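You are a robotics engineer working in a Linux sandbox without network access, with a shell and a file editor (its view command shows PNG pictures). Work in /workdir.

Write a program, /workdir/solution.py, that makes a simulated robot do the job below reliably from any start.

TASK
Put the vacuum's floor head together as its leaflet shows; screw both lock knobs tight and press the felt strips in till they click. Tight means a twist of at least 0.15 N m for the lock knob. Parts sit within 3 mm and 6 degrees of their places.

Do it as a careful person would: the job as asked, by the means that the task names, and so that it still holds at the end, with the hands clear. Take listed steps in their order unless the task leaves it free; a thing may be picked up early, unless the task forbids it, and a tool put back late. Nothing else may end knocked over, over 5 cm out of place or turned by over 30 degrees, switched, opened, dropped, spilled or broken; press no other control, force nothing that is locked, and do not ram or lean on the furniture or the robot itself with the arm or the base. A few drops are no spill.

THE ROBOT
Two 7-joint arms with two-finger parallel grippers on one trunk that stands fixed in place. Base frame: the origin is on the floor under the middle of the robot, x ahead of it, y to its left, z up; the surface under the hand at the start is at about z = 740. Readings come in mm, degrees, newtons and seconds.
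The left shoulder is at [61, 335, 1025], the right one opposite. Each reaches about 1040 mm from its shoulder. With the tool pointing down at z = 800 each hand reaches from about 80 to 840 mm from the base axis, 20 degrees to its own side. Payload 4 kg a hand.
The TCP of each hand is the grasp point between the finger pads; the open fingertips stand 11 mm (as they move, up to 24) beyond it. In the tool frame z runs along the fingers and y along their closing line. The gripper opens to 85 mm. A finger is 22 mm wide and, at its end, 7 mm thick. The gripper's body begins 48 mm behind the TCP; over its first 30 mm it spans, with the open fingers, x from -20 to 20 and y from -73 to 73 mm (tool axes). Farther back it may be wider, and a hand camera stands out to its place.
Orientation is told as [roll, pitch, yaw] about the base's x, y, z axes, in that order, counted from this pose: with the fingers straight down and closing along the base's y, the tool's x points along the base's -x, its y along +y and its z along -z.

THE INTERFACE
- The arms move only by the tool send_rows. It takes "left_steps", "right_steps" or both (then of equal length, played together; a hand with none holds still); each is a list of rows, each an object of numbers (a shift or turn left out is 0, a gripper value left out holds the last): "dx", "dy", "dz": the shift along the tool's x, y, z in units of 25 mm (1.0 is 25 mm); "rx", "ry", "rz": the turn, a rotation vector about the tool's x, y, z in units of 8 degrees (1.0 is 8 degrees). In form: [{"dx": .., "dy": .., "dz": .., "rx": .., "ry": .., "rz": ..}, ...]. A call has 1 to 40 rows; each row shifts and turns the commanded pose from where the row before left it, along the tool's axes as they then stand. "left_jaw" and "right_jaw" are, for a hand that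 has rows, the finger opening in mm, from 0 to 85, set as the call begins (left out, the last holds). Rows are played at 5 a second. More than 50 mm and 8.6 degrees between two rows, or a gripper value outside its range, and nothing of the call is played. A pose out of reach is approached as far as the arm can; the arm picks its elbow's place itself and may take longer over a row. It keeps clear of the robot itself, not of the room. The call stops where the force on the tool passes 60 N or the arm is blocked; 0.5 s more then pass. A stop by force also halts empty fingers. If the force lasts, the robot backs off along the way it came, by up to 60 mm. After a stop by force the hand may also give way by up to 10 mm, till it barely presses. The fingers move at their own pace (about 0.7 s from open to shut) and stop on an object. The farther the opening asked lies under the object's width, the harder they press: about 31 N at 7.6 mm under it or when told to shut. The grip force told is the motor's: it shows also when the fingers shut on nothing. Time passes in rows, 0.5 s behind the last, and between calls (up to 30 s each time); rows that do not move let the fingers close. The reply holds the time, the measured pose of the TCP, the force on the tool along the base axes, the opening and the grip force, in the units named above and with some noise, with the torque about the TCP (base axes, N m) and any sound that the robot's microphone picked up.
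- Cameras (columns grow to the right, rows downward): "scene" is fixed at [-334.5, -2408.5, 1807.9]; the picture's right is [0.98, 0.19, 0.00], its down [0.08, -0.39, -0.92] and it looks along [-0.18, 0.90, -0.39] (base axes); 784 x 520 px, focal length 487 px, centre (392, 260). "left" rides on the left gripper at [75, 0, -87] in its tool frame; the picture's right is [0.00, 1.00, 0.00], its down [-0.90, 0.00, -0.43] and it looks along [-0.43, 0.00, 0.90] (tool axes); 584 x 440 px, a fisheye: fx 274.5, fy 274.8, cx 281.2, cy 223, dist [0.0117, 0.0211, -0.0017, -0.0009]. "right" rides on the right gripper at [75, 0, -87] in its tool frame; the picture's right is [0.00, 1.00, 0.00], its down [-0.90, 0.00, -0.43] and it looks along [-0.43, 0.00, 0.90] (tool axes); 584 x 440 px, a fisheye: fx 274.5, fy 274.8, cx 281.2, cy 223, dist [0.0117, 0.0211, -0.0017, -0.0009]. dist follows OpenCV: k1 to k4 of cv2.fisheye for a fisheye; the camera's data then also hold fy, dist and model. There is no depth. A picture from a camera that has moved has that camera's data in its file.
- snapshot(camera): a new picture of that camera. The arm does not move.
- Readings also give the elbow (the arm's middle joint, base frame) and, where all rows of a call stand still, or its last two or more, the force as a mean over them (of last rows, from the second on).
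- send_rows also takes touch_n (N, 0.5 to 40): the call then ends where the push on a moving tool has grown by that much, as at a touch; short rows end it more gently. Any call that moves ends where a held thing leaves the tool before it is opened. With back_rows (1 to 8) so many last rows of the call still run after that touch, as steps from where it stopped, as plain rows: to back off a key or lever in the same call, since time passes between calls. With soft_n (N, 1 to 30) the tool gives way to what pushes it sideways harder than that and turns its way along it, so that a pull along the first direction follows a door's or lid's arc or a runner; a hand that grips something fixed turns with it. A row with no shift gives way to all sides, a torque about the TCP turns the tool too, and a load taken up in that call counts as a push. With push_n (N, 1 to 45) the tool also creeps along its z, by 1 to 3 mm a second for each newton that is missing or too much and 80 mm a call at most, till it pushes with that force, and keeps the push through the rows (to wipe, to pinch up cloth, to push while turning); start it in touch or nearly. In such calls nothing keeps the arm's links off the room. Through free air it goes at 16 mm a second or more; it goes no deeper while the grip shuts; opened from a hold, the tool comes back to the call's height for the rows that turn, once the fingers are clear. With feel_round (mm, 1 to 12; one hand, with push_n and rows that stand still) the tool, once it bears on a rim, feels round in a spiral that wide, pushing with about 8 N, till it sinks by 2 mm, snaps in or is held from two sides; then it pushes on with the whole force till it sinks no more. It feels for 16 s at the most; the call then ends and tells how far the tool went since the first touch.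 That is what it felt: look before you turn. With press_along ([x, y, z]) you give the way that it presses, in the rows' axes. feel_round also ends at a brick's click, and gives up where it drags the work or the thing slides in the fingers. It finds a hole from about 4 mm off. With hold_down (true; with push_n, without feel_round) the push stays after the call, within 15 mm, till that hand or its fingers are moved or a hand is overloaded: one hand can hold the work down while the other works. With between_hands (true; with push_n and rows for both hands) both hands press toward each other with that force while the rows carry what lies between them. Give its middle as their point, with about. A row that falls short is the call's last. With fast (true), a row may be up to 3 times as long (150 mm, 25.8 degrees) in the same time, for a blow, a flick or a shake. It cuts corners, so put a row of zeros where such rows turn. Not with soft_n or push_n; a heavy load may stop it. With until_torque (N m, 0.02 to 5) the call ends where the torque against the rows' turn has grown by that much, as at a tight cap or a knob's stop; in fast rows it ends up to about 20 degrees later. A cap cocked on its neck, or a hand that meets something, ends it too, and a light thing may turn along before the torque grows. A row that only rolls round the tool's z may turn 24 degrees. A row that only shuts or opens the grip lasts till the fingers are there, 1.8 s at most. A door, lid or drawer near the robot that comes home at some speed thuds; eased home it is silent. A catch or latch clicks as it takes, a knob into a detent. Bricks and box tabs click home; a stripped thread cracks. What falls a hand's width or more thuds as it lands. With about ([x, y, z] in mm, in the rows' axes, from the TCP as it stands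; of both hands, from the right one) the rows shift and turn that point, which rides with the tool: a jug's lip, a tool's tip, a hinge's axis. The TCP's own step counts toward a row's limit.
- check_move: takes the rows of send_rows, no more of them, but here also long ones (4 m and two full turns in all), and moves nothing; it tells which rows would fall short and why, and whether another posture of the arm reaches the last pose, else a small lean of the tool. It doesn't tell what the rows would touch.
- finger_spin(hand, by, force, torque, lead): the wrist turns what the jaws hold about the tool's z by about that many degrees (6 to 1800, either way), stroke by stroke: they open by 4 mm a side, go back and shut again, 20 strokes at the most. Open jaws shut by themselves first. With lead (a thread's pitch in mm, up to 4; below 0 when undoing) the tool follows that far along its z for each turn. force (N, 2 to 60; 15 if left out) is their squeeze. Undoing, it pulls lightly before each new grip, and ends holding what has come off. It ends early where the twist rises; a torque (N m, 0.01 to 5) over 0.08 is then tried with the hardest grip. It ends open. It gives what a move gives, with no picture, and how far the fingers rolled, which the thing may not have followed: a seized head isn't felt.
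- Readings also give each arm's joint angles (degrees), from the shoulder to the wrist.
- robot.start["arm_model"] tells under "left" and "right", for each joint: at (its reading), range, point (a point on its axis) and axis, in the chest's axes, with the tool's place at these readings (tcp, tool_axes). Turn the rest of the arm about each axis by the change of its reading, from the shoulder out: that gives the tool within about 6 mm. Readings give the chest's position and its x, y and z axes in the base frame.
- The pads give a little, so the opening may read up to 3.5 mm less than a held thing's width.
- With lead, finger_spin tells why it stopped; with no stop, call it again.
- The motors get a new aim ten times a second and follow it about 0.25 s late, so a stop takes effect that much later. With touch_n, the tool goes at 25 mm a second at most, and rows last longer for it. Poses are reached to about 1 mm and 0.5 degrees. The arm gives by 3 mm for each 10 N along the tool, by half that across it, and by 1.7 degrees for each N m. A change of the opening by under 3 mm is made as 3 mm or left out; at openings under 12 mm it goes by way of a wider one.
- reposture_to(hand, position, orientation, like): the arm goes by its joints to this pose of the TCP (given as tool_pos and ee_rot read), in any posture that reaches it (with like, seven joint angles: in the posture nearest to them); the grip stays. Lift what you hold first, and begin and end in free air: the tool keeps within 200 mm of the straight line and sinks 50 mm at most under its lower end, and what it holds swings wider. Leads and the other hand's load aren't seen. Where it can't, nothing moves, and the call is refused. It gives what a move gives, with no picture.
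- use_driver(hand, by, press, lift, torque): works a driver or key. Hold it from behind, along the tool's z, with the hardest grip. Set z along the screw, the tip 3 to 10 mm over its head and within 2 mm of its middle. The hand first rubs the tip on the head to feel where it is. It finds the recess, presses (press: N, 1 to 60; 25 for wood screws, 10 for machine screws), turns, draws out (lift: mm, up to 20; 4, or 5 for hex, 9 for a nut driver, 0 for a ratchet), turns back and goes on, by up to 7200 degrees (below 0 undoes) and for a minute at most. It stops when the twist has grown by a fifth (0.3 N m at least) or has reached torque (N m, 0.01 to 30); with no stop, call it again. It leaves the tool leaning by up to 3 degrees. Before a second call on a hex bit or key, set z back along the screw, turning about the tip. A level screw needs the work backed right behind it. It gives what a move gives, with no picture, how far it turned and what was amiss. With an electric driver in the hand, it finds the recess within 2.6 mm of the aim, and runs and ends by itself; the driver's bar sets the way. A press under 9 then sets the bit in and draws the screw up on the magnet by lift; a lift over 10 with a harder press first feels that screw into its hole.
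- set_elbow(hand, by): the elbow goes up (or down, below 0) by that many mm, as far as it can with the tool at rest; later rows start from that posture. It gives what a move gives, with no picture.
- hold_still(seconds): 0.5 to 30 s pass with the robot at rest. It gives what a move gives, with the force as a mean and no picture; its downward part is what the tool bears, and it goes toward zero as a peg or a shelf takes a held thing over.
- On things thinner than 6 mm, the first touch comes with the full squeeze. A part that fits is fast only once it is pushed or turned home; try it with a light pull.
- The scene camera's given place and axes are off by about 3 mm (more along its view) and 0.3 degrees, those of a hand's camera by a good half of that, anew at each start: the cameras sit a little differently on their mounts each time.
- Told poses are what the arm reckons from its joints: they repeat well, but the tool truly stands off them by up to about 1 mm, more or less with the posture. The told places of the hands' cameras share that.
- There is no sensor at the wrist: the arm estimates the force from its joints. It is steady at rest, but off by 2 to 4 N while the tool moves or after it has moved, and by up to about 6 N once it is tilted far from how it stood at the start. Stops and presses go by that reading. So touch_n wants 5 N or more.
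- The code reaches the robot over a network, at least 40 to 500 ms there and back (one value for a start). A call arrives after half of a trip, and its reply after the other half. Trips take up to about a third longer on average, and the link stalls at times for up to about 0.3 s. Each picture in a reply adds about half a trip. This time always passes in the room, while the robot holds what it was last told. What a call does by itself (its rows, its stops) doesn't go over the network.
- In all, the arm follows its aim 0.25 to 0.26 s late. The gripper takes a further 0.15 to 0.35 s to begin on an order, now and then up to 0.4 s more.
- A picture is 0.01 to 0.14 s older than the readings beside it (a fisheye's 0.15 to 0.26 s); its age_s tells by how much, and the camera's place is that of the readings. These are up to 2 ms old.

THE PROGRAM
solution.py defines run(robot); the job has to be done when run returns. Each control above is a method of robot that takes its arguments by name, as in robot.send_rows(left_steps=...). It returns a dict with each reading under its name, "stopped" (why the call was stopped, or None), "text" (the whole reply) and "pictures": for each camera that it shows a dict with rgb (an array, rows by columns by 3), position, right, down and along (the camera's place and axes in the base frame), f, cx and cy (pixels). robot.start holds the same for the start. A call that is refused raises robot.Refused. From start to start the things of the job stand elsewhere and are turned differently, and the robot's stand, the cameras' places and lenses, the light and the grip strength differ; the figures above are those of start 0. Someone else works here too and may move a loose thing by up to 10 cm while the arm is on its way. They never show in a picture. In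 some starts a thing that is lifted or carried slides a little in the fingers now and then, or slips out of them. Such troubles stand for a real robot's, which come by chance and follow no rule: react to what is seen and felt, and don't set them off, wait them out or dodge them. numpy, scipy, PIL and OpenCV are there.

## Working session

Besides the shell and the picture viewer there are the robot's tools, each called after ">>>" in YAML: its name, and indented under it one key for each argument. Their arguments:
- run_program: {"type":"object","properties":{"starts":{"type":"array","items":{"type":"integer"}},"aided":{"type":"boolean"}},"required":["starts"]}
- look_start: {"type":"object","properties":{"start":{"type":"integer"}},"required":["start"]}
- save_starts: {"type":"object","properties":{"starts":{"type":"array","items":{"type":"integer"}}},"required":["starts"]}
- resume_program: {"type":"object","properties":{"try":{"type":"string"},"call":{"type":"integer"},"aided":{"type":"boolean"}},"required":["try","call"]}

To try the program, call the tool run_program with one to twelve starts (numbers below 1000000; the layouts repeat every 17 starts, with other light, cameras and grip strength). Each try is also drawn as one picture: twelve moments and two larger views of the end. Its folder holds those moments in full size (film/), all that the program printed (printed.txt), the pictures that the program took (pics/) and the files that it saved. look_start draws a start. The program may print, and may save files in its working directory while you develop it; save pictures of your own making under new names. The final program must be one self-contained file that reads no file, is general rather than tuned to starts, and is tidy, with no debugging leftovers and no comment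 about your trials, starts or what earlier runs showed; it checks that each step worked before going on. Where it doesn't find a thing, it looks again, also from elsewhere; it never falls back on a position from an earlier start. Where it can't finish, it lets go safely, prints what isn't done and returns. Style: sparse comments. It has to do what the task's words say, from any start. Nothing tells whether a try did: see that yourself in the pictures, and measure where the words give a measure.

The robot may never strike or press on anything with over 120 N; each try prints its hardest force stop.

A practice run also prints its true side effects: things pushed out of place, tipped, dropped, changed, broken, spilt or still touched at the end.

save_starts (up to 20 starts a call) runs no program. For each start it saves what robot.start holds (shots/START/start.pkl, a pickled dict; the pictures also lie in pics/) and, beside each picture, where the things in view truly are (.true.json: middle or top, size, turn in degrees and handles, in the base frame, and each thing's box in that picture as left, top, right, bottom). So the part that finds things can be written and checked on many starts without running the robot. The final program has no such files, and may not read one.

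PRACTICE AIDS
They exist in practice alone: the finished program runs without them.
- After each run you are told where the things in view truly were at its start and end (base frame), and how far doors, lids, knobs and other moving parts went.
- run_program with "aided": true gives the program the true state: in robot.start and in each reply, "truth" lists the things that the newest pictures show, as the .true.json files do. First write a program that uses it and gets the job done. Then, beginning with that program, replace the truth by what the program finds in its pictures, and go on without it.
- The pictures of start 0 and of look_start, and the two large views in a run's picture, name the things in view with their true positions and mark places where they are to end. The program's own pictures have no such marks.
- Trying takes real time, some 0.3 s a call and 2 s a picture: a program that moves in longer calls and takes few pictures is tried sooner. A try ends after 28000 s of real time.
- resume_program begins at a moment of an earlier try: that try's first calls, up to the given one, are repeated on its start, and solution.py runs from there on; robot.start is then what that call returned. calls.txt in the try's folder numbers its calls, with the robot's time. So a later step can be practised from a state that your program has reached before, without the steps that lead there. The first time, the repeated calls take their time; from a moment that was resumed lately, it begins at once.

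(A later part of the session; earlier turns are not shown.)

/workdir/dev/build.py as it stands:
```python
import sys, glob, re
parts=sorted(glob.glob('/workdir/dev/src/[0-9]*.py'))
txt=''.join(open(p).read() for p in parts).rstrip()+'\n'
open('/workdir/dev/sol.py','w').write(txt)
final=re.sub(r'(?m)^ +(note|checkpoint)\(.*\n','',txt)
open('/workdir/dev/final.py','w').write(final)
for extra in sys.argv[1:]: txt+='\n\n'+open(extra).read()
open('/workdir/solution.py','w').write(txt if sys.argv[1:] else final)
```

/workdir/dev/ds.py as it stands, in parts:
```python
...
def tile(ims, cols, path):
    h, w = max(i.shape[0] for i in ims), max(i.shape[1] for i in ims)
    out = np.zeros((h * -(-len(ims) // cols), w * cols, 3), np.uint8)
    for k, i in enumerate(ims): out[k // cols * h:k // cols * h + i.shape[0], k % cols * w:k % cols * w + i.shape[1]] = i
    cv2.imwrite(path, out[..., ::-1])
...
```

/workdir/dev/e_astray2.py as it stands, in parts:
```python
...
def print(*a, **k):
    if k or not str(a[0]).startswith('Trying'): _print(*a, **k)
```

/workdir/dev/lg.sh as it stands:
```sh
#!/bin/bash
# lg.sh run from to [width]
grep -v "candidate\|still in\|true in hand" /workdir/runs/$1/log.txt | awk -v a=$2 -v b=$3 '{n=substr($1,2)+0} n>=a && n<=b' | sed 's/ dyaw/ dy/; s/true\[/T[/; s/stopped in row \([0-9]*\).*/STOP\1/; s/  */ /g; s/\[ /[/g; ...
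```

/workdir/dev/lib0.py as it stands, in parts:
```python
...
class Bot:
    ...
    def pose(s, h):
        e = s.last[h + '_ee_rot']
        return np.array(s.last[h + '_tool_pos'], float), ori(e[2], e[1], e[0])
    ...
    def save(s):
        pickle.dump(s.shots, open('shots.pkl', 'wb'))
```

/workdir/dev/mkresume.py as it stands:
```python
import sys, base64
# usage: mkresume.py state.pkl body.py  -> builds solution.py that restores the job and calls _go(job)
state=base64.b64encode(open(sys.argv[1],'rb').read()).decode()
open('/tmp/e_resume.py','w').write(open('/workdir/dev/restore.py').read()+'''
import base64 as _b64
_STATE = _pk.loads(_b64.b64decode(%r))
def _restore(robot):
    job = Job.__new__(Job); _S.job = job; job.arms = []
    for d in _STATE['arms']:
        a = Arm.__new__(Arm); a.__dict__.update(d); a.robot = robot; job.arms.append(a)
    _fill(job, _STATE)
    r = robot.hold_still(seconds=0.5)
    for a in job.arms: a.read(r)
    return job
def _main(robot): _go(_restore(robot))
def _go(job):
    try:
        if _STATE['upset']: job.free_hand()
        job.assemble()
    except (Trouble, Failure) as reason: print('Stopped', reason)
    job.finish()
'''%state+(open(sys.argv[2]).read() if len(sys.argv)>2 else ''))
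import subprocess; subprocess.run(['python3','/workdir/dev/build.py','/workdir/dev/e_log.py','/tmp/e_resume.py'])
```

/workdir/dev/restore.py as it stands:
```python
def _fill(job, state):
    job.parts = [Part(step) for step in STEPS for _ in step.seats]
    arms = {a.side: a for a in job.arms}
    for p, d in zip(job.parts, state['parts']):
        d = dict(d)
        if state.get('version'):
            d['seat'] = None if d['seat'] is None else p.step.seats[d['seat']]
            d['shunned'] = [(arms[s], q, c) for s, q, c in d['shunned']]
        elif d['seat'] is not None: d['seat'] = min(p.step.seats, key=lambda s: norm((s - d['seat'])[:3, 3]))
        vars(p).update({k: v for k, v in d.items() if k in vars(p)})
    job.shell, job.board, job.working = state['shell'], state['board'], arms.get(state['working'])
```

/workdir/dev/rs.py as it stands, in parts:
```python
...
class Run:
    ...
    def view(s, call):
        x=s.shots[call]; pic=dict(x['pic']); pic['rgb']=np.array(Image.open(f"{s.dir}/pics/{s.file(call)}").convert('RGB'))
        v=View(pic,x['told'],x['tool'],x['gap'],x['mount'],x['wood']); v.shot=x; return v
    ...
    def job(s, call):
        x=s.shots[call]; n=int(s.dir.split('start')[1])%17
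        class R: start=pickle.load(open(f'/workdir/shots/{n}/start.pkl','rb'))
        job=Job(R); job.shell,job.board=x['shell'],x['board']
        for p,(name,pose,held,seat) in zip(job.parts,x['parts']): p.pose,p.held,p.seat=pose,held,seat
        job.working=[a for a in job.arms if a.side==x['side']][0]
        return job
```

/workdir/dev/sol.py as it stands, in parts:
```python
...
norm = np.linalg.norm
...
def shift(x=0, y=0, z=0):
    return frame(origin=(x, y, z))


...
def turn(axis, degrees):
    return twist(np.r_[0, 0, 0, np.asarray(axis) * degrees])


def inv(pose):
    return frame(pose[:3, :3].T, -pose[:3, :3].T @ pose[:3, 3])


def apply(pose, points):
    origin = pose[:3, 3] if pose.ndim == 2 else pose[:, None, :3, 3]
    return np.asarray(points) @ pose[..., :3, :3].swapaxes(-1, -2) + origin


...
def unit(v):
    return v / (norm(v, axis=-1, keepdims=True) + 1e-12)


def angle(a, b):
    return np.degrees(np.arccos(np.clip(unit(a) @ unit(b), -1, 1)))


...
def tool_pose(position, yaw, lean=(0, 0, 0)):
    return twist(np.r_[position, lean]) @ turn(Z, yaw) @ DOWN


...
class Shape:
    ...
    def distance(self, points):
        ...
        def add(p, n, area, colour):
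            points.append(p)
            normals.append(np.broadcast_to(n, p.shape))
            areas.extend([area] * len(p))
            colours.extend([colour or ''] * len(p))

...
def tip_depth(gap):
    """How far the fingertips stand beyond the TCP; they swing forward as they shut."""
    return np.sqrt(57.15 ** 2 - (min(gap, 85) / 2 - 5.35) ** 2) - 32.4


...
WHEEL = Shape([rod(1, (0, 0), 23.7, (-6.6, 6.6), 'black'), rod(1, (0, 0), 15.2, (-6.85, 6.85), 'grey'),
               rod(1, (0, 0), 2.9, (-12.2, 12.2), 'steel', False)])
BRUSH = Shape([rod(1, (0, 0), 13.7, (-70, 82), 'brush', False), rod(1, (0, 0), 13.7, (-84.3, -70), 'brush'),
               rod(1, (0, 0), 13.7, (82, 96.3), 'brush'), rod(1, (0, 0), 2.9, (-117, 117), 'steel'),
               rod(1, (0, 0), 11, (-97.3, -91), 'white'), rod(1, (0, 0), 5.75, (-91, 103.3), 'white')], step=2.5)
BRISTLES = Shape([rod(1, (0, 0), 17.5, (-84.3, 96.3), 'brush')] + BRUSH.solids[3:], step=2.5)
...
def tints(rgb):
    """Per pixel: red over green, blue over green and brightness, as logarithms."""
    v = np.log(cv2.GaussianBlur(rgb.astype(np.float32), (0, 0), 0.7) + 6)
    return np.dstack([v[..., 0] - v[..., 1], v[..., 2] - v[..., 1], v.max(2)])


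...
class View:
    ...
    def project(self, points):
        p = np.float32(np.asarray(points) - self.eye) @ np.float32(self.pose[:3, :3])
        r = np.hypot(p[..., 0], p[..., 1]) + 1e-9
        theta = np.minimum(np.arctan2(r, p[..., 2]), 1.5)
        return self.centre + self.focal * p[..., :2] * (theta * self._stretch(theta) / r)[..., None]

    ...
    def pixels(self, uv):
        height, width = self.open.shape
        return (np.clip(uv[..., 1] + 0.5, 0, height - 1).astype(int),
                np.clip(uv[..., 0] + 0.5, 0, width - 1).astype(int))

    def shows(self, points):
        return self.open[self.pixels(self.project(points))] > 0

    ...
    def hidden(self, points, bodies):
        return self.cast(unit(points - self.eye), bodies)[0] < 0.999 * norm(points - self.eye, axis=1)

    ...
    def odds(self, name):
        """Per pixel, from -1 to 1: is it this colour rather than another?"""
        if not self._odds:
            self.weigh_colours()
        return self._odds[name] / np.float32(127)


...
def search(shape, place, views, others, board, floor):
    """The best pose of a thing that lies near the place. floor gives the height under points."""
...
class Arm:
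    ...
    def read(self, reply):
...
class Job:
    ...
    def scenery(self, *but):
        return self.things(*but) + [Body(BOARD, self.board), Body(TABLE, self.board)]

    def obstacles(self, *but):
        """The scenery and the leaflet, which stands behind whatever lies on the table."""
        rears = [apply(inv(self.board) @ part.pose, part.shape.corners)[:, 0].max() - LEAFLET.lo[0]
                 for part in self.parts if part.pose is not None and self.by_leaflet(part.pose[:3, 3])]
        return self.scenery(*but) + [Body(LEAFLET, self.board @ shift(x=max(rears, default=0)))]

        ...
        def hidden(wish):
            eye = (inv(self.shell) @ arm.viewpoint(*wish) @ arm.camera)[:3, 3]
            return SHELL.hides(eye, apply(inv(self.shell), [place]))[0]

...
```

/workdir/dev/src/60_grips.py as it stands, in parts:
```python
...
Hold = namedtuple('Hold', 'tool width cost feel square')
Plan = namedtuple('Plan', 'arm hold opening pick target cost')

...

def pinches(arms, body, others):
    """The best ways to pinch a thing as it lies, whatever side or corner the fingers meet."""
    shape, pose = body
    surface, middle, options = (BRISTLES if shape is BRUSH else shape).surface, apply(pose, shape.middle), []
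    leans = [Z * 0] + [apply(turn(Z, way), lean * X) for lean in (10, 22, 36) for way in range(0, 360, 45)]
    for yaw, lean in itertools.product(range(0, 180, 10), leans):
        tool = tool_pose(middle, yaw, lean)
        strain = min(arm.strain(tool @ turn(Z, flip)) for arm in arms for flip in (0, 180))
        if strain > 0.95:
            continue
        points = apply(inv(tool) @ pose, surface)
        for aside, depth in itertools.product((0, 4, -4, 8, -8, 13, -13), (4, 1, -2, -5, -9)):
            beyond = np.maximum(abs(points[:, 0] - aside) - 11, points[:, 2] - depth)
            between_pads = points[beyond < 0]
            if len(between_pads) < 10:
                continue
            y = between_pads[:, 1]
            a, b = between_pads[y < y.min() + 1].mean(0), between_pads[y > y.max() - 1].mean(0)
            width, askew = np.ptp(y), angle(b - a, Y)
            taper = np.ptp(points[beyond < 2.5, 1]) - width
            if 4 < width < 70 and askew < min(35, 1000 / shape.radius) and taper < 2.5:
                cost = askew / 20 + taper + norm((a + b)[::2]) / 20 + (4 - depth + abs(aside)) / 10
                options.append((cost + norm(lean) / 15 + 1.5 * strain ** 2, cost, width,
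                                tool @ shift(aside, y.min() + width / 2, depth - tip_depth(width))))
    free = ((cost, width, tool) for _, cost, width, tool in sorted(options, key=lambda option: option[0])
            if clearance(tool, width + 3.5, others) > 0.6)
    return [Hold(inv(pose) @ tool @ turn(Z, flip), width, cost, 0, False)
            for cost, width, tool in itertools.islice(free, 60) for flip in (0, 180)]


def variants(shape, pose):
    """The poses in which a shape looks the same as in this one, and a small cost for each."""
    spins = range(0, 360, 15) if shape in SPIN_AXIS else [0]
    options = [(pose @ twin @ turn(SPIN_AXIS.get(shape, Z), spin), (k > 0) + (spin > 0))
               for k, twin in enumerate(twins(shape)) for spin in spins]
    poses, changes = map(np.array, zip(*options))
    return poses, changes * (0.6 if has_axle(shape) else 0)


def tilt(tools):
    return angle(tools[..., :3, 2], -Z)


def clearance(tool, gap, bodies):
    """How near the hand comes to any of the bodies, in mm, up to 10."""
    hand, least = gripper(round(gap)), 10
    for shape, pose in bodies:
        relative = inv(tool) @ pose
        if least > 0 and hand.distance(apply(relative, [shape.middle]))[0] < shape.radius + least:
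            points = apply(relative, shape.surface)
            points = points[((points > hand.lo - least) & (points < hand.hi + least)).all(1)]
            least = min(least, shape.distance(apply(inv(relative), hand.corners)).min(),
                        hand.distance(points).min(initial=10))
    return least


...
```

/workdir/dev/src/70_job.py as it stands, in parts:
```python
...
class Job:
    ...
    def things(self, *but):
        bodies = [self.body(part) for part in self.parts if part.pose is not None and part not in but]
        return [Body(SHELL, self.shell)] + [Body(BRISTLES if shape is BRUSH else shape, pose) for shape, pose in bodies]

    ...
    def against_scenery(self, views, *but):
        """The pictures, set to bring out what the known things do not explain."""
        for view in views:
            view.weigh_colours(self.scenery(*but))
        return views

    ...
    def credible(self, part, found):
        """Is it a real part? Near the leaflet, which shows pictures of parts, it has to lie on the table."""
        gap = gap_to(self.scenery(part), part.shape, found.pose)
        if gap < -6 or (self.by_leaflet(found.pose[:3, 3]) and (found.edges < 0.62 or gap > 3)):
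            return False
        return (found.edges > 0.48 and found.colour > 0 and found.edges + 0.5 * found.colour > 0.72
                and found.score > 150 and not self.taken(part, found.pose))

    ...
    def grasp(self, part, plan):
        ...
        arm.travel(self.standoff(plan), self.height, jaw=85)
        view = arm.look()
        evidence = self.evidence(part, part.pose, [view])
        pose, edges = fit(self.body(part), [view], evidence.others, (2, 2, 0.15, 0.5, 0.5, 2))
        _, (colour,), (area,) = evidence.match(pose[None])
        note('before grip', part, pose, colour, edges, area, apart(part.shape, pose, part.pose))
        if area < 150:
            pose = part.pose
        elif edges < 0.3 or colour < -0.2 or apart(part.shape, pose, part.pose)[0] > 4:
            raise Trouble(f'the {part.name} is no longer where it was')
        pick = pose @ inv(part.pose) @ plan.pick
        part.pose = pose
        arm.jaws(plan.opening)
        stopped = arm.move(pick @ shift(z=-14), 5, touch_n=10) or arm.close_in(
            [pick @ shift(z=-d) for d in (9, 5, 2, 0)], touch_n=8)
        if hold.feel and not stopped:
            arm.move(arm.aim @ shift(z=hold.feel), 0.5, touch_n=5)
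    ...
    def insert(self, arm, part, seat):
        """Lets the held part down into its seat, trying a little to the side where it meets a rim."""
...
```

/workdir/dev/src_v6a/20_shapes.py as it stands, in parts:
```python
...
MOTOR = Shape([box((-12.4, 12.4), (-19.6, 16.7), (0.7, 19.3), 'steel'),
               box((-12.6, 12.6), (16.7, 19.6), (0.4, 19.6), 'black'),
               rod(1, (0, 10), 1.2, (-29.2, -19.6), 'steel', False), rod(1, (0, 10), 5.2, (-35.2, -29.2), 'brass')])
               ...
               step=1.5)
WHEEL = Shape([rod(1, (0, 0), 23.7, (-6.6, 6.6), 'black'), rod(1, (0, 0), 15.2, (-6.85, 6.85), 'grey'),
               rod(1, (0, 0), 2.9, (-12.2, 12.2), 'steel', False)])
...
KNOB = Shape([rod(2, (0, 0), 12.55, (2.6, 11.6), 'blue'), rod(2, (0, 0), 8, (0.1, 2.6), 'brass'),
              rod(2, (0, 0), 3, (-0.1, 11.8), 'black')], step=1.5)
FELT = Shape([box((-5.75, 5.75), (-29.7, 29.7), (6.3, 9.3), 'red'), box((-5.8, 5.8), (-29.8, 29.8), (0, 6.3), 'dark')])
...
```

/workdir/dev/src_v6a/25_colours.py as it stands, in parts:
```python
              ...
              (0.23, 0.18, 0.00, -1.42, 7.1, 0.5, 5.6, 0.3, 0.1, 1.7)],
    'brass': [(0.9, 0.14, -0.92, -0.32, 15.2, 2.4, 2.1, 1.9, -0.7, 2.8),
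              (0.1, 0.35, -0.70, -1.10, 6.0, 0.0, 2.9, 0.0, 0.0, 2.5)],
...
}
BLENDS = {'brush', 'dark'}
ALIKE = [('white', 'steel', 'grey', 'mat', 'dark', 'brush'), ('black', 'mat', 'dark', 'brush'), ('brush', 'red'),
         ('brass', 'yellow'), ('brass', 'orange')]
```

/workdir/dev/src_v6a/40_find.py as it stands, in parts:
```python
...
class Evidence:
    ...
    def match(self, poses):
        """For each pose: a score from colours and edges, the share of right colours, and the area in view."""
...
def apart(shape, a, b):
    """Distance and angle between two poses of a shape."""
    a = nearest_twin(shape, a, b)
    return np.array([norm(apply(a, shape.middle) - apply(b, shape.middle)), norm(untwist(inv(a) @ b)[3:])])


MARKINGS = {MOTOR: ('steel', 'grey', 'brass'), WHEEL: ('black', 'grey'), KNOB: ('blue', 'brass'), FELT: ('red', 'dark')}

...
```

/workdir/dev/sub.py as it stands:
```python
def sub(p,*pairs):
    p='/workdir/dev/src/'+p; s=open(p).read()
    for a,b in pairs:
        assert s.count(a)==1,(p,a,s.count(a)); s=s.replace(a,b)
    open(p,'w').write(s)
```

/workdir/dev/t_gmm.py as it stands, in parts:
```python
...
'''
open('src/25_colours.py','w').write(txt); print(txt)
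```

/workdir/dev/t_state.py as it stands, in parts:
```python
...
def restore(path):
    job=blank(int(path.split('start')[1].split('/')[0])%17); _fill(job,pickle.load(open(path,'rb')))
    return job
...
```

```bash
cd /workdir/dev; export OMP_NUM_THREADS=1 OPENBLAS_NUM_THREADS=1; cat > t_w.py <<'E'
from rs import *
r=Run('023_start70'); ims=[]; p=np.array([426,409,773.])
for c in [k for k in sorted(r.shots) if 1536<k<=1553 or 1486<k<=1490]:
    v=r.view(c); u=v.project(p)
    def crop(im): return cv2.resize(cv2.getRectSubPix(im,(130,130),(float(u[0]),float(u[1]))),None,fx=2,fy=2)
    o=lambda n: np.dstack([np.uint8((v.odds(n)+1)*127)]*3)
    ims+= [crop(v.rgb),crop(o('black')),crop(o('grey'))]
    t=tints(v.rgb)-v.wood; print(c,v.wood,t[int(u[1]),int(u[0])-12:int(u[0])+13:6])
tile(ims,6,'/tmp/a.png')
E
python3 t_w.py
```

```text
1490 [ 0.12 -0.29  5.01] [[-0.28  0.28  0.25]
 [-0.36  0.2  -0.01]
 [-0.43  0.16  0.2 ]
 [-0.15  0.09  0.31]
 [-0.07  0.09  0.4 ]]
1540 [ 0.12 -0.29  5.01] [[-0.18  0.39 -0.31]
 [-0.1   0.25 -1.74]
 [-0.02  0.27 -1.61]
 [-0.06  0.2  -1.08]
 [-0.09  0.21 -0.46]]
1544 [ 0.12 -0.29  5.01] [[-0.2   0.34  0.41]
 [-0.19  0.35  0.48]
 [-0.24  0.4  -0.4 ]
 [-0.21  0.39 -0.22]
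 [-0.21  0.4  -0.6 ]]
1548 [ 0.12 -0.29  5.01] [[-0.09  0.21 -0.61]
 [-0.08  0.37 -1.59]
 [-0.22  0.35 -1.32]
 [-0.19  0.36 -1.36]
 [-0.23  0.31 -1.44]]
1553 [ 0.12 -0.29  5.01] [[-0.21  0.38 -0.21]
 [-0.2   0.39 -0.52]
 [-0.2   0.39 -0.5 ]
 [-0.2   0.4  -0.51]
 [-0.2   0.42 -0.92]]
```

View /tmp/a.png

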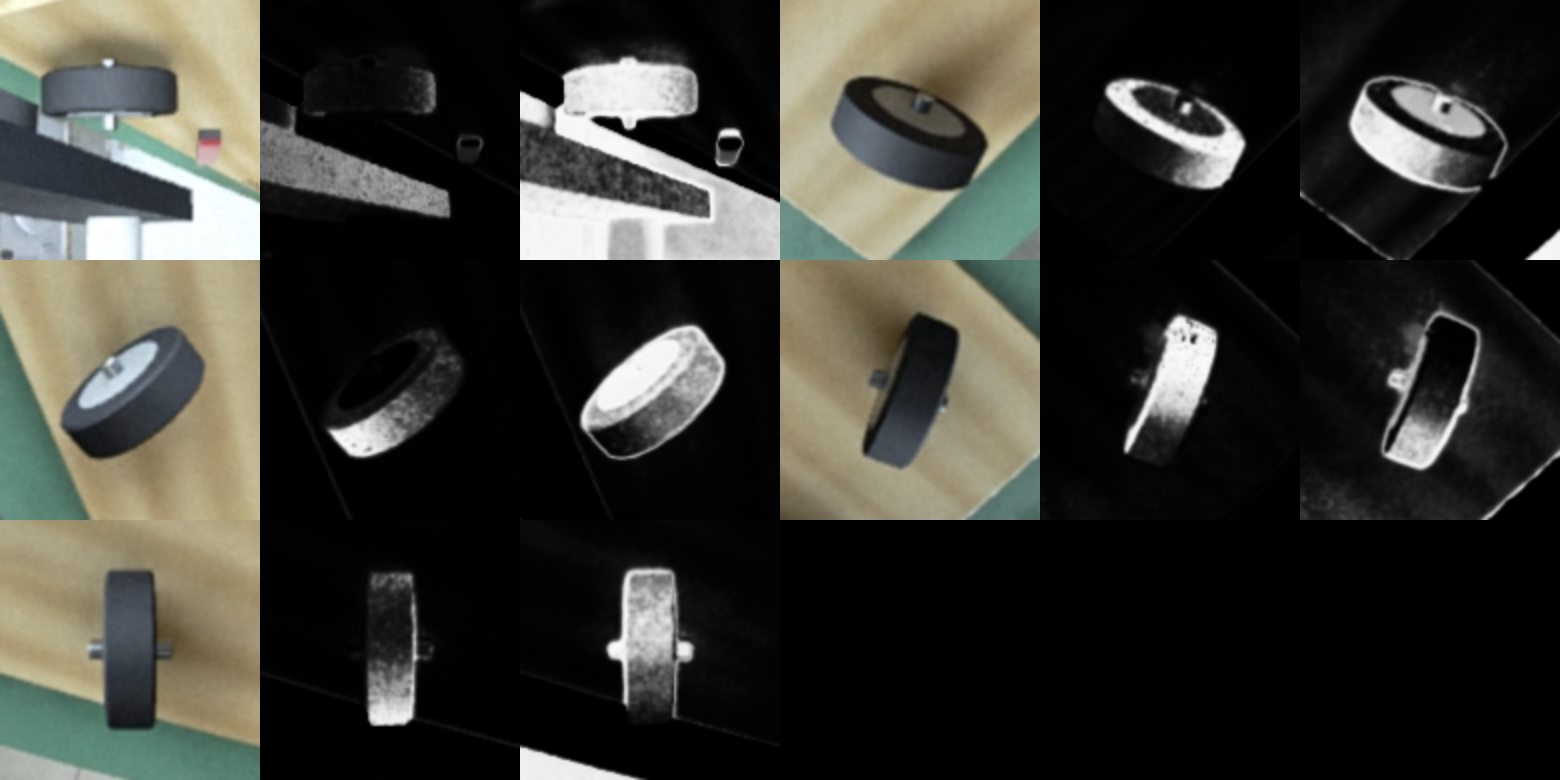

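```bash
cd /workdir/dev; export OMP_NUM_THREADS=1 OPENBLAS_NUM_THREADS=1; cat > t_bg.py <<'E'
import re,glob,numpy as np
rows=[]
for f in glob.glob('/workdir/runs/0[12][0-9]*/log.txt'):
    for l in open(f):
        m=re.search(r'before grip (\w+ \w+) .*err\[([^\]]*)\].*true\[[^\]]*\] (\S+) (\S+) (\S+) \[([^\]]*)\]',l)
        if m:
            e=np.linalg.norm(np.array(m[2].split(),float)); rows.append((float(m[4])+0.5*float(m[3]),float(m[3]),float(m[4]),float(m[5]),e,float(m[6].split()[0]),m[1],f.split('/')[3],l.split()[0]))
print(len(rows))
for r in sorted(rows):
    if r[3]>=150 and (r[0]<0.62 or r[4]>4 or r[2]<0.35): print('%.2f col %.2f edg %.2f area %.0f err %.1f moved %.1f'%r[:6],*r[6:])
E
python3 t_bg.py
cat > t_tyre.py <<'E'
from rs import *
import glob
V=[]; rng=np.random.default_rng(0)
for d in sorted(glob.glob('/workdir/runs/02[034]_*')):
    r=Run(d.split('/')[-1]); n=0
    for c in rng.permutation(sorted(r.shots)):
        x=r.shots[c]; ws=[p for nme,p,h,s in x['parts'] if nme=='rear wheel' and p is not None and s is None and norm(p[:3,3]-x['told'][:3,3])<230]
        ts=[np.array(t['centre']) for t in x['truth'] if t['name']=='rear wheel']
        ws=[p for p in ws if any(norm(t-p[:3,3])<1.5 for t in ts)]
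        if not ws or x['shell'] is None: continue
        v=r.view(c); job=r.job(c); T=tints(v.rgb)-v.wood; n+=1
        for p in ws:
            k=(WHEEL.colours=='black')&(cKDTree(WHEEL.edge_points).query(WHEEL.skin)[0]>2.5)
            P=apply(p,WHEEL.skin[k]); N=WHEEL.normals[k]@p[:3,:3].T
            ok=((unit(v.eye-P)*N).sum(1)>0.45)&v.shows(P); P,N=P[ok],N[ok]
            if len(P)<5: continue
            P=P[~v.hidden(P+N,job.scenery())]
            V.append(T[v.pixels(v.project(P))][::3])
        if n>=22: break
V=np.vstack(V); np.save('/tmp/tyre.npy',V); print(len(V),np.percentile(V,[2,10,30,50,70,90,98],axis=0))
em=cv2.ml.EM_create(); em.setClustersNumber(3); em.setCovarianceMatrixType(cv2.ml.EM_COV_MAT_GENERIC); em.trainEM(np.float32(V))
for w,m,c in zip(em.getWeights()[0],em.getMeans(),em.getCovs()):
    L=np.linalg.cholesky(np.linalg.inv(c+np.diag([.02,.02,.1])**2)); print(round(w,2),m,L[np.tril_indices(3)])
E
python3 t_tyre.py
```

```text
752
-0.48 col -0.99 edg 0.01 area 5732 err 72.8 moved 0.4 suction throat 020_start101 #121
-0.29 col -0.99 edg 0.21 area 14147 err 83.6 moved 1.2 brush roll 019_start83 #353
-0.13 col -0.78 edg 0.26 area 14148 err 29.3 moved 1.4 brush roll 023_start68 #1028
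0.46 col -0.74 edg 0.83 area 1765 err 0.3 moved 0.7 rear wheel 023_start70 #1490
0.56 col -0.19 edg 0.65 area 1791 err 1.0 moved 0.5 bearing block 023_start69 #1019
0.58 col -0.07 edg 0.62 area 1406 err 1.0 moved 0.1 bearing block 018_start77 #278
0.60 col -0.23 edg 0.72 area 1783 err 0.4 moved 0.3 bearing block 023_start69 #992
5483 [[-0.19 -0.04 -2.49]
 [-0.15  0.16 -2.23]
 [-0.12  0.24 -1.99]
 [-0.1   0.27 -1.72]
 [-0.07  0.29 -1.41]
 [-0.01  0.33 -1.09]
 [ 0.09  0.39 -0.86]]
0.12 [ 0.01  0.12 -2.07] [14.66  5.74  6.68  0.19  1.39  2.73]
0.32 [-0.11  0.28 -1.28] [35.57 10.81 33.36 -0.43  0.64  3.72]
0.56 [-0.09  0.27 -1.85] [24.3  10.57 16.82  0.65 -1.36  2.63]
```

```bash
cd /workdir/dev; export OMP_NUM_THREADS=1 OPENBLAS_NUM_THREADS=1; cat > /tmp/ed.py <<'E'
import sys; sys.path.insert(0,'/workdir/dev')
from sub import sub
sub('25_colours.py',
("""    'brass': [(0.9,""","""    'rubber': [(0.5, -0.09, 0.27, -1.85, 24.3, 10.6, 16.8, 0.7, -1.4, 2.6),
               (0.3, -0.11, 0.28, -1.28, 30.0, 10.0, 25.0, -0.4, 0.6, 3.4),
               (0.3, -0.19, 0.37, -0.65, 25.0, 0.0, 20.0, 0.0, 0.0, 2.8),
               (0.3, 0.08, 0.05, -1.70, 8.5, 1.5, 5.8, 0.3, 0.5, 1.8)],
    'brass': [(0.9,"""),
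("BLENDS = {'brush', 'dark'}","BLENDS = {'brush', 'dark', 'rubber'}"),
("""ALIKE = [('white', 'steel', 'grey', 'mat', 'dark', 'brush'), ('black', 'mat', 'dark', 'brush'), ('brush', 'red'),
         ('brass', 'yellow'), ('brass', 'orange')]""","""ALIKE = [('white', 'steel', 'grey', 'mat', 'dark', 'brush'), ('black', 'rubber', 'mat', 'dark', 'brush'),
         ('brush', 'red'), ('brass', 'yellow'), ('brass', 'orange')]"""))
sub('20_shapes.py',("23.7, (-6.6, 6.6), 'black')","23.7, (-6.6, 6.6), 'rubber')"))
sub('40_find.py',("MARKINGS = {MOTOR: ('steel', 'grey', 'brass'), WHEEL: ('black', 'grey'), KNOB: ('blue', 'brass'), FELT: ('red', 'dark')}",
"MARKINGS = {MOTOR: ('steel', 'grey', 'brass'), WHEEL: ('rubber', 'grey'),\n            KNOB: ('blue', 'brass'), FELT: ('red', 'dark')}"))
sub('70_job.py',("elif edges < 0.3 or colour < -0.2 or apart(","elif edges + 0.5 * min(colour, 0) < 0.3 or apart("))
E
python3 /tmp/ed.py; python3 build.py; cat > t_w2.py <<'E'
from rs import *
import re
for run in sys.argv[1:]:
    r=Run(run); cs=sorted(r.shots)
    for l in open(r.dir+'/log.txt'):
        m=re.match(r'#(\d+) t\d+ (refined|searched) rear wheel @\[([^\]]*)\].*\((\S+) (\S+) (\S+)\)',l)
        if not m: continue
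        c=int(m[1]); ks=[k for k in cs if k<=c][-(2 if m[2]=='refined' else 3):]
        job=r.job(ks[-1]); place=np.array(m[3].split(),float)
        ts=[t for k in ks for t in r.shots[k]['truth'] if t['name']=='rear wheel']
        if not ts or m[2]!='searched': continue
        t=min(ts,key=lambda t:norm(place-t['centre']))
        part=min([p for p in job.parts if p.name=='rear wheel' and p.seat is None],key=lambda p: 50 if p.pose is None else norm(p.pose[:3,3]-place))
        vs=job.against_scenery([r.view(k) for k in ks],part)
        f=search(WHEEL,place+(2,-2,1),vs,job.things(part),job.board,job.floor)
        print(run[-2:],c,'old err %.0f'%norm(place-t['centre']),m[4],m[5],'new err %.0f'%norm(f.pose[:3,3]-t['centre']),np.array(f[1:]),job.credible(part,f),flush=True)
E
(timeout 500 python3 t_w2.py 023_start70 023_start69 024_start202 > /tmp/o1 2>&1 & timeout 500 python3 t_w2.py 023_start68 023_start74 024_start203 > /tmp/o2 2>&1; wait); cat /tmp/o1 /tmp/o2
```

```text
70 1151 old err 2 0.53 0.42 new err 2 [    0.58     0.65 13702.19] True
70 1163 old err 2 0.55 0.63 new err 2 [    0.56     0.63 12694.43] True
70 1184 old err 1 0.62 0.69 new err 1 [    0.63     0.69 13486.57] True
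70 1221 old err 2 0.76 0.75 new err 2 [    0.77     0.75 17755.52] True
70 1296 old err 2 0.70 0.73 new err 2 [    0.71     0.73 10094.99] True
70 1402 old err 1 0.56 0.72 new err 1 [    0.67     0.72 13929.43] True
70 1422 old err 1 0.60 0.73 new err 1 [    0.69     0.73 13968.26] True
70 1465 old err 0 0.48 0.80 new err 0 [    0.64     0.8  14969.52] True
70 1485 old err 0 0.41 0.78 new err 0 [    0.6      0.79 15493.19] True
70 1512 old err 0 0.42 0.79 new err 0 [    0.6      0.79 15806.22] True
70 1548 old err 1 0.01 0.76 new err 1 [   0.37    0.76 7437.5 ] True
70 1575 old err 1 -0.03 0.77 new err 1 [   0.36    0.77 7610.79] True
70 1599 old err 1 0.04 0.74 new err 0 [   0.39    0.74 7440.18] True
70 1626 old err 0 -0.06 0.76 new err 0 [   0.31    0.76 7250.16] True
70 1650 old err 1 -0.05 0.77 new err 1 [   0.35    0.77 7159.53] True
70 1662 old err 1 0.00 0.76 new err 1 [   0.37    0.76 7405.44] True
69 1225 old err 1 0.62 0.55 new err 1 [   0.69    0.55 7742.77] True
69 1246 old err 1 0.33 0.47 new err 1 [   0.55    0.47 6180.82] False
69 1270 old err 325 -0.56 0.25 new err 323 [ -0.3    0.49 470.13] False
69 1283 old err 1 -0.46 0.61 new err 0 [   0.65    0.71 6531.14] True
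69 1295 old err 1 0.62 0.54 new err 1 [   0.7     0.54 7993.67] True
69 1391 old err 1 0.44 0.58 new err 1 [   0.61    0.59 9977.55] True
69 1462 old err 1 0.41 0.60 new err 1 [   0.59    0.6  8919.84] True
02 894 old err 1 0.68 0.83 new err 1 [    0.7      0.84 17606.33] True
02 916 old err 0 0.65 0.87 new err 0 [    0.68     0.87 17518.25] True
02 1035 old err 1 0.51 0.73 new err 1 [   0.54    0.73 8266.02] True
68 1136 old err 353 0.39 0.62 new err 348 [   0.47    0.79 1339.86] False
68 1156 old err 348 0.18 0.76 new err 346 [   0.01    0.76 1755.65] False
68 1178 old err 347 0.19 0.80 new err 343 [  -0.04    0.77 1733.3 ] False
68 1200 old err 347 0.31 0.74 new err 344 [  -0.02    0.73 1021.89] False
68 1222 old err 345 -0.01 0.73 new err 344 [ -0.15   0.72 905.9 ] False
68 1246 old err 697 -0.99 0.04 new err 701 [   -0.99     0.04 -6926.83] False
68 1258 old err 751 -0.36 0.31 new err 754 [  0.     0.29 126.34] False
68 1270 old err 522 -0.71 0.45 new err 532 [ -0.37   0.34 -60.03] False
68 1332 old err 310 0.14 0.37 new err 309 [   0.09    0.42 1591.81] False
68 1344 old err 241 -0.99 0.31 new err 202 [ -0.99   0.27 624.32] False
68 1356 old err 146 -0.37 0.85 new err 147 [ -0.27   0.9  437.18] False
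68 1368 old err 147 -0.50 0.75 new err 149 [ -0.76   0.6  331.68] False
68 1394 old err 706 -0.99 0.04 new err 703 [   -0.99     0.04 -7018.24] False
68 1406 old err 657 0.00 0.04 new err 656 [   -0.99     0.04 -7798.82] False
68 1418 old err 675 -0.99 0.04 new err 678 [   -0.99     0.04 -7565.67] False
68 1480 old err 322 0.38 0.37 new err 313 [   0.43    0.38 3093.45] False
68 1492 old err 311 0.15 0.40 new err 307 [   0.08    0.42 1002.22] False
68 1504 old err 309 -0.02 0.37 new err 304 [  0.19   0.25 511.97] False
68 1516 old err 544 -0.64 0.33 new err 534 [  -0.57    0.34 -733.82] False
68 1570 old err 1 0.41 0.69 new err 1 [    0.46     0.69 12549.73] True
68 1590 old err 2 0.41 0.71 new err 2 [    0.46     0.7  12884.39] True
68 1626 old err 1 0.37 0.75 new err 1 [   0.49    0.75 9414.25] True
68 1669 old err 1 0.43 0.68 new err 1 [    0.49     0.68 12833.54] True
68 1689 old err 1 0.45 0.68 new err 1 [    0.52     0.68 13066.15] True
68 1729 old err 1 0.51 0.77 new err 1 [   0.57    0.77 8902.09] True
74 1290 old err 1 0.66 0.77 new err 1 [    0.69     0.77 14260.8 ] True
74 1310 old err 1 0.68 0.77 new err 1 [    0.7      0.77 14699.22] True
74 1428 old err 107 0.25 0.24 new err 106 [   0.28    0.26 1856.93] False
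74 1440 old err 138 0.63 0.52 new err 135 [   0.54    0.64 1554.96] False
74 1460 old err 138 0.19 0.49 new err 138 [   0.15    0.53 1319.93] False
74 1484 old err 111 0.35 0.28 new err 109 [   0.32    0.27 1896.56] False
74 1496 old err 480 -0.99 0.00 new err 478 [   -0.99     0.   -9335.6 ] False
74 1508 old err 462 -0.99 0.00 new err 461 [   -0.99     0.   -9111.5 ] False
74 1570 old err 0 0.30 0.70 new err 0 [   0.36    0.7  9996.21] True
03 968 old err 1 0.78 0.79 new err 1 [    0.81     0.79 10145.36] True
03 988 old err 1 0.74 0.79 new err 1 [    0.79     0.79 10095.31] True
03 1107 old err 0 0.62 0.73 new err 0 [    0.64     0.72 15294.69] True
03 1127 old err 0 0.59 0.72 new err 0 [    0.59     0.72 14538.13] True
```

```bash
cd /workdir/dev; export OMP_NUM_THREADS=1 OPENBLAS_NUM_THREADS=1; (timeout 500 python3 t_mc.py board 20 517 > /tmp/o1 2>&1 & timeout 500 python3 t_mc.py shell 16 553 > /tmp/o2 2>&1; wait); cat /tmp/o1 /tmp/o2
```

```text
lock knob board 0 [ 47. 118.  49.] [-0. -0.  1.] D25/0:0 1s
lock knob board 1 [ -1. 147.  10.] [-0.8 -0.6  0. ] s25/45:12 D25/0:0 6s
lock knob board 2 [ -94. -377.    3.] [0. 0. 1.] D25/0:0 0s
lock knob board 3 [-171. -377.    1.] [ 0.7 -0.7  0. ] s25/45:12 D25/0:0 2s
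lock knob board 4 [151. 432.  -6.] [0. 0. 1.] D25/0:0 0s
lock knob board 5 [ 100. -276.    3.] [-0. -0.  1.] D25/0:0 0s
lock knob board 6 [  8. 226.   3.] [-0.  0.  1.] D25/0:0 0s
lock knob board 7 [ 30. 365.   3.] [-0.  0. -1.] s25/30:102 s25/45:12 D25/0:0 50s
lock knob board 8 [ -68. -198.    3.] [0. 0. 1.] D25/0:0 0s
lock knob board 9 [113. 311.   3.] [-0. -0.  1.] D25/0:0 0s
lock knob board 10 [ 151. -382.   10.] [-0.9 -0.4 -0. ] s25/47:12 D25/0:0 3s
lock knob board 11 [-176.  300.   -6.] [ 0. -0.  1.] D25/0:0 0s
lock knob board 12 [-94. 166.   3.] [ 0. -0.  1.] D25/0:0 0s
lock knob board 13 [122. 375.   3.] [ 0.  0. -1.] s25/30:102 s25/45:12 D25/0:0 44s
lock knob board 14 [110. 341.   3.] [ 0. -0. -1.] s25/30:102 s25/45:12 D25/0:0 45s
lock knob board 15 [ 64. 219.  10.] [ 0.9  0.5 -0. ] s25/30:12 D25/0:0 6s
lock knob board 16 [ 22. 143.   3.] [ 0.  0. -1.] s25/30:102 s25/45:12 D25/0:0 54s
lock knob board 17 [ 116. -294.    3.] [-0.  0.  1.] D25/0:0 0s
lock knob board 18 [ -64. -207.    3.] [ 0.  0. -1.] s25/30:102 s25/45:12 D25/0:0 75s
lock knob board 19 [ -41. -195.   10.] [-0.7  0.7 -0. ] s25/45:12 D25/0:0 3s
lock knob shell 0 [ 58. -57.  49.] [-0.  0.  1.] D25/0:0 1s
lock knob shell 1 [ 19. 103.  49.] [-0. -0. -1.] s25/30:102 s25/45:12 D25/0:0 69s
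lock knob shell 2 [-28. -57.  48.] [-0.1  0.2  1. ] s25/5:0 D25/0:0 1s
lock knob shell 3 [-85. -81.   3.] [ 0. -0.  1.] s25/16:0 D25/0:0 2s
lock knob shell 4 [137. -27.   3.] [-0.  0.  1.] p25/0:0 D25/0:0 55s
lock knob shell 5 [79. 80.  5.] [-0.  0.  1.] p24/10:0 D25/0:0 64s
lock knob shell 6 [ 41. -42.  49.] [0. 0. 1.] D25/0:0 1s
lock knob shell 7 [ 38. 147.   3.] [-0.  0. -1.] s25/30:102 s25/45:12 D25/0:0 58s
lock knob shell 8 [-23. 139.   3.] [0. 0. 1.] s25/10:0 D25/0:0 2s
lock knob shell 9 [ 92. -71.   5.] [ 0. -0. -1.] p26/10:180 s25/30:102 s25/45:12 D25/0:0 195s
lock knob shell 10 [110. -77.  11.] [-0.9 -0.5  0. ] s25/30:12 D25/0:0 6s
lock knob shell 11 [-52.  -8.  49.] [-0. -0.  1.] D25/0:0 0s
lock knob shell 12 [-10. 143.   3.] [-0.  0.  1.] s25/5:0 D25/0:0 1s
```

```bash
cd /workdir/dev; python3 mkresume.py ../runs/024_start202/state_1569.pkl; python3 -m py_compile ../solution.py
```

```text
(no output)
```

>>> resume_program:
  try: "024_start202"
  call: 1569
  aided: true

```text
start 202: the program ran to its end; ended at 4491 s after 394 calls; force stops 0; side effects: none; picture: runs/025_start202/film.png
truly, at the start (base frame, mm): bearing block middle [421.0, 376.0, 766.0], turned 171.0 degrees; front roller middle [382.0, -135.0, 769.0], turned -90.0 degrees; rear wheel middle [462.0, -135.0, 776.0], turned -90.0 degrees; bearing block middle [373.0, -9.0, 766.0], turned -72.0 degrees; front roller middle [382.0, -200.0, 769.0], turned -90.0 degrees; rear wheel middle [462.0, -200.0, 776.0], turned -90.0 degrees; brush motor middle [360.0, -367.0, 754.0], turned -16.0 degrees; idler gear middle [382.0, -270.0, 769.0], turned -90.0 degrees; brush roll middle [617.0, -218.0, 773.0], turned -90.0 degrees; suction throat middle [395.0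, 153.0, 766.0], turned -157.0 degrees; sole plate middle [551.0, 338.0, 769.0], turned -90.0 degrees; lock knob middle [332.0, 40.0, 751.0], turned 16.0 degrees; felt strip middle [380.0, 430.0, 754.0], turned 125.0 degrees; lock knob middle [330.0, -119.0, 748.0], turned 166.0 degrees; felt strip middle [427.0, 256.0, 754.0], turned -57.0 degrees; floor head shell middle [540.0, 60.0, 778.0], turned -90.0 degrees
truly, at the end (base frame, mm): bearing block middle [483.0, 170.0, 772.0], turned -91.0 degrees; front roller middle [451.0, 130.0, 788.0], turned -90.0 degrees; rear wheel middle [590.0, 97.0, 786.0], turned -91.0 degrees; front roller middle [449.0, -10.0, 788.0], turned -90.0 degrees; rear wheel middle [590.0, 21.0, 786.0], turned 90.0 degrees; brush roll middle [482.0, 61.0, 778.0], turned -90.0 degrees; suction throat middle [533.0, 59.0, 772.0], turned -90.0 degrees; sole plate middle [527.0, 59.0, 797.0], turned -91.0 degrees; lock knob middle [549.0, 159.0, 801.0], turned 16.0 degrees; felt strip middle [518.0, 117.0, 800.0], turned 90.0 degrees; lock knob middle [547.0, -41.0, 801.0], turned 71.0 degrees; felt strip middle [517.0, 1.0, 800.0], turned -91.0 degrees; new impeller middle [589.0, -720.0, 752.0], turned -90.0 degrees
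Trying again: the right hand did not get there: stopped in row 35 (right hand): the held thing left the tool; the commanded pose is now the measured one
Trying again: the left hand did not get there: stopped in row 18 (left hand): the held thing left the tool; the commanded pose is now the measured one
```

```bash
cd /workdir/dev; bash lg.sh 025_start202 0 400 165 | grep "plan\|TROUB\|searched\|set down\|gripped\|pressed\|spin [0-9]" | head -60
```

```text
#13 searched lock knob @[394.5 11.9 760.6] y90.0 err[0.48 -0.09 -0.21] dy 39.0 tilt 180/180 T[394, 12, 755] (0.53 0.77 7277.09)
#15 plan lock knob False right 25.40 49.40 1.17 29.99 48.00 102.00 [373.38 164.22 765.77]
#26 gripped 25.50 30.20 [0.05 0.45 0.98 0. 0.11 -0.01]
#31 TROUBLE the right hand did not get there: STOP35
#63 searched lock knob @[394.9 176.8 760.5] y60.0 err[0.89 -0.22 -0.39] dy -43.0 tilt 180/180 T[394, 177, 755] (0.66 0.83 7755.54)
#84 searched lock knob @[394.8 176.9 760.4] y12.0 err[0.78 -0.13 -0.42] dy 89.0 tilt 180/180 T[394, 177, 755] (0.52 0.79 7321.42)
#85 plan lock knob False left 25.40 49.40 1.17 29.97 48.00 102.00 [477.37 314.71 765.77]
#96 gripped 25.20 23.60 [-0.28 -0.43 0.09 0. 0.03 0.04]
#106 set down -0.10 STOP15
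#120 searched lock knob @[479.5 317.3 762.3] y57.6 err[0.62 -0.83 0.25] dy -2.4 tilt 90/90 T[476, 313, 762] (0.70 0.78 4176.53)
#121 plan lock knob False left 25.40 31.40 0.64 45.11 33.00 12.00 [474.3 310.96 752.23]
#132 gripped 25.20 23.90 [-0.01 0.38 0.4 0.16 0.34 -0.05]
#137 TROUBLE the left hand did not get there: STOP18
#163 searched lock knob @[461.3 352.5 760.8] y-90.0 err[0.29 -0.53 -0.05] dy 42.0 tilt 180/180 T[461, 353, 755] (0.45 0.78 7272.49)
#183 searched lock knob @[461.2 352.4 760.4] y-0.0 err[0.24 -0.65 -0.43] dy -48.0 tilt 180/180 T[461, 353, 755] (0.44 0.77 7098.43)
#184 plan lock knob False left 25.40 49.40 1.17 30.01 48.00 102.00 [373.53 324.22 765.77]
#195 gripped 25.90 30.60 [-0.34 0.43 -0.26 -0.11 0.07 0.35]
#205 set down 0.03 STOP14
#219 searched lock knob @[375.2 317.9 761.4] y70.2 err[0.16 -0.6 -0.57] dy -0.8 tilt 90/90 T[377, 324, 762] (0.78 0.79 4426.94)
#220 plan lock knob False left 25.40 49.40 0.64 45.01 33.00 12.00 [514.36 370.92 752.23]
#231 gripped 25.20 23.80 [-0.18 0.21 0.3 -0.28 -0.01 -0.28]
#241 set down -0.91 STOP14
#252 plan lock knob True left 25.40 49.40 0.20 2.45 0.00 0.00 [548.32 158.28 794.42]
#263 gripped 25.90 30.40 [-0.09 0.05 -0.17 0.55 -0.03 0.05]
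#277 spin 720.00 [548.8 159.7 826.1] 825.60
#279 spin 720.00 [548.8 159.6 824.6] 823.60
#281 spin 720.00 [548.6 159.9 823.] 821.60
#283 spin 13.00 the twist at the wrist rose to the torque asked for [548.6 160. 821.1] 821.56
#300 plan felt strip True left 11.70 35.70 0.32 0.04 0.00 0.00 [516.36 1.04 794.35]
#311 gripped 11.80 25.70 [0.09 -0.15 -0.06 -0.33 0.29 0.39]
#332 pressed 1.52 -0.18 True
#346 plan felt strip True left 11.70 35.70 0.32 0.12 0.00 0.00 [517.93 117.04 794.32]
#357 gripped 11.80 25.20 [-0.46 0.38 0.04 -0.22 -0.42 0.24]
#379 pressed 1.33 -0.47 True
```

```bash
cd /workdir/dev; export OMP_NUM_THREADS=1 OPENBLAS_NUM_THREADS=1; cp -r src src_v6b; cat > /tmp/ed.py <<'E'
import sys,re; sys.path.insert(0,'/workdir/dev')
from sub import sub
p='/workdir/dev/src/60_grips.py'; s=open(p).read()
a=s.index('def pinches('); b=s.index('def variants(')
s=s[:a]+'''def pinch(arms, body, setting):
    """The pinch of a thing at this yaw, lean, offset and depth of the tool; None if it would not hold."""
    (shape, pose), (yaw, *lean, aside, depth) = body, setting
    tool = tool_pose(apply(pose, shape.middle), yaw, (*lean, 0))
    points = apply(inv(tool) @ pose, (BRISTLES if shape is BRUSH else shape).surface)
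    beyond = np.maximum(abs(points[:, 0] - aside) - 11, points[:, 2] - depth)
    pinched, firmly = points[beyond < 0], points[beyond < -2]
    if len(firmly) < 10:
        return None
    y = pinched[:, 1]
    a, b = pinched[y < y.min() + 1].mean(0), pinched[y > y.max() - 1].mean(0)
    width, askew = np.ptp(y), angle(b - a, Y)
    taper = np.ptp(points[beyond < 1, 1]) - np.ptp(firmly[:, 1])
    if not (4 < width < 70 and askew < min(35, 1000 / shape.radius) and taper < 2.5):
        return None
    tool = tool @ shift(aside, y.min() + width / 2, depth - tip_depth(width))
    strain = min(arm.strain(np.array([tool, tool @ turn(Z, 180)])).min() for arm in arms)
    cost = askew / 20 + taper + norm((a + b)[::2]) / 20 + (abs(4 - depth) + abs(aside)) / 10
    return Pinch(cost + norm(lean) / 15 + 1.5 * strain ** 2, cost, width, tool, setting) if strain < 0.95 else None


def pinches(arms, body, others):
    """The best ways to pinch a thing as it lies: from a coarse choice, refined where room is short."""
    leans = [(0, 0)] + [apply(turn(Z, way), lean * X)[:2] for lean in (10, 22, 36) for way in range(0, 360, 45)]
    settings = [(yaw, *lean, aside, depth) for yaw, lean, aside, depth in itertools.product(
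        range(0, 180, 10), leans, (0, 4, -4, 8, -8), (4, 1, -2, -5))]
    rng, tried, free = np.random.default_rng(0), [], []
    for spread in (1, 0.8, 0.6, 0.4, 0.3, 0.2):
        for option in sorted(filter(None, (pinch(arms, body, s) for s in settings)), key=lambda option: option.rank):
            room = clearance(option.tool, option.width + 3.5, others)
            tried.append((option.rank + 2.5 * max(0, 1.2 - room), option.setting))
            free += [option] * bool(room > 0.6)
            if len(free) >= 60 and spread == 1:
                break
        if sum(option.cost < 1.5 for option in free) >= 10:
            break
        best = [setting for _, setting in sorted(tried, key=lambda entry: entry[0])[:30]]
        settings = np.repeat(best, 20, 0) + rng.standard_normal((20 * len(best), 5)) * spread * (6, 5, 5, 2, 2)
    return [Hold(inv(body.pose) @ option.tool @ turn(Z, flip), option.width, option.cost, 0, False)
            for option in sorted(free, key=lambda option: option.rank)[:60] for flip in (0, 180)]


'''+s[b:]
s=s.replace("Plan = namedtuple(","Pinch = namedtuple('Pinch', 'rank cost width tool setting')\nPlan = namedtuple(")
s=s.replace("if least > 0 and hand.distance(apply(relative, [shape.middle]))[0] < shape.radius + least:","if least > -3 and hand.distance(apply(relative, [shape.middle]))[0] < shape.radius + least:")
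s=s.replace("points = points[((points > hand.lo - least) & (points < hand.hi + least)).all(1)]","points = points[((points > hand.lo - least) & (points < hand.hi + least)).all(1)]")
open(p,'w').write(s)
E
python3 /tmp/ed.py; python3 build.py; cat > t_pocket.py <<'E'
from t_state import *
import re
for run in sys.argv[1:]:
    L=open(f'/workdir/runs/{run}/log.txt').read().split('\n'); done=set(); ep=0
    for l in L:
        if ' ASTRAY ' in l: ep=l.split()[0]
        if re.search('TROUBLE (no grip|.*not gripped well)',l) and ep not in done:
            c=int(l.split()[0][1:]); paths=sorted(glob.glob(f'/workdir/runs/{run}/state_*.pkl'),key=lambda p:int(p.split('_')[-1][:-4]))
            path=[p for p in paths if int(p.split('_')[-1][:-4])<c][-1]; done.add(ep)
            job=restore(path); name=re.search(r'(?:reaches the|TROUBLE the) (\w+ \w+)',l)[1]
            ps=[p for p in job.parts if p.name==name and p.seat is None and p.pose is not None]
            part=max(ps,key=lambda p:p.goes%14 if p.goes<14 else -1); t0=time.time()
            hs=pinches(job.arms,job.body(part),job.obstacles(part))
            print(run[-2:],c,name,apply(inv(job.shell)@part.pose,part.shape.middle).round(),part.pose[2,:3].round(1),len(hs)//2,'pinches',
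              ['c%.1f w%.0f t%.0f r%.1f'%(h.cost,h.width,tilt(part.pose@h.tool),clearance(part.pose@h.tool,h.width+3.5,job.obstacles(part))) for h in hs[:6:2]],'%.0fs'%(time.time()-t0),flush=True)
E
(timeout 570 python3 t_pocket.py 023_start68 023_start69 > /tmp/o1 2>&1 & timeout 570 python3 t_pocket.py 023_start70 023_start74 > /tmp/o2 2>&1; wait); cat /tmp/o1 /tmp/o2
```

```text
68 1156 rear wheel [ 79. 220. -11.] [0.  0.2 1. ] 0 pinches [] 27s
68 1835 front roller [ -43. -102.   18.] [ 0.  -0.9  0.5] 0 pinches [] 38s
68 2055 front roller [-46.  69.  45.] [0.  0.5 0.9] 60 pinches ['c0.0 w28 t0 r2.0', 'c0.3 w27 t0 r2.1', 'c0.4 w27 t0 r1.0'] 4s
69 502 idler gear [-49. -99.  12.] [-0.   0.9  0.5] 0 pinches [] 27s
69 708 bearing block [  18. -107.   15.] [-1.  0.  0.] 0 pinches [] 22s
69 965 bearing block [-41. 106.  18.] [-0.   0.9  0.5] 13 pinches ['c5.2 w17 t25 r0.6', 'c5.3 w22 t37 r0.9', 'c5.4 w23 t36 r1.1'] 23s
69 1727 front roller [-49.  14.  14.] [-0.  0.  1.] 21 pinches ['c0.5 w30 t2 r0.7', 'c0.7 w30 t2 r0.9', 'c0.7 w30 t2 r1.0'] 24s
69 2712 felt strip [20. 80. 50.] [-0.  0.  1.] 60 pinches ['c0.2 w60 t0 r2.3', 'c0.3 w60 t0 r2.4', 'c0.3 w61 t0 r2.3'] 2s
70 502 idler gear [  37. -109.   15.] [-0.  0.  1.] 0 pinches [] 27s
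70 1949 front roller [-50.  41.  18.] [-0.   0.3  1. ] 0 pinches [] 30s
70 2669 lock knob [ -4. 124.  -7.] [-1.   0.   0.3] 0 pinches [] 37s
74 415 idler gear [  12. -110.   12.] [ 0.  -0.9  0.4] 0 pinches [] 31s
74 2169 front roller [-47.  33.  17.] [-0.   0.9  0.5] 0 pinches [] 35s
74 3358 felt strip [ 14. 183.  13.] [-0.1 -0.3 -0.9] 60 pinches ['c0.3 w61 t10 r4.9', 'c0.2 w61 t10 r4.9', 'c0.4 w60 t10 r5.3'] 2s
```

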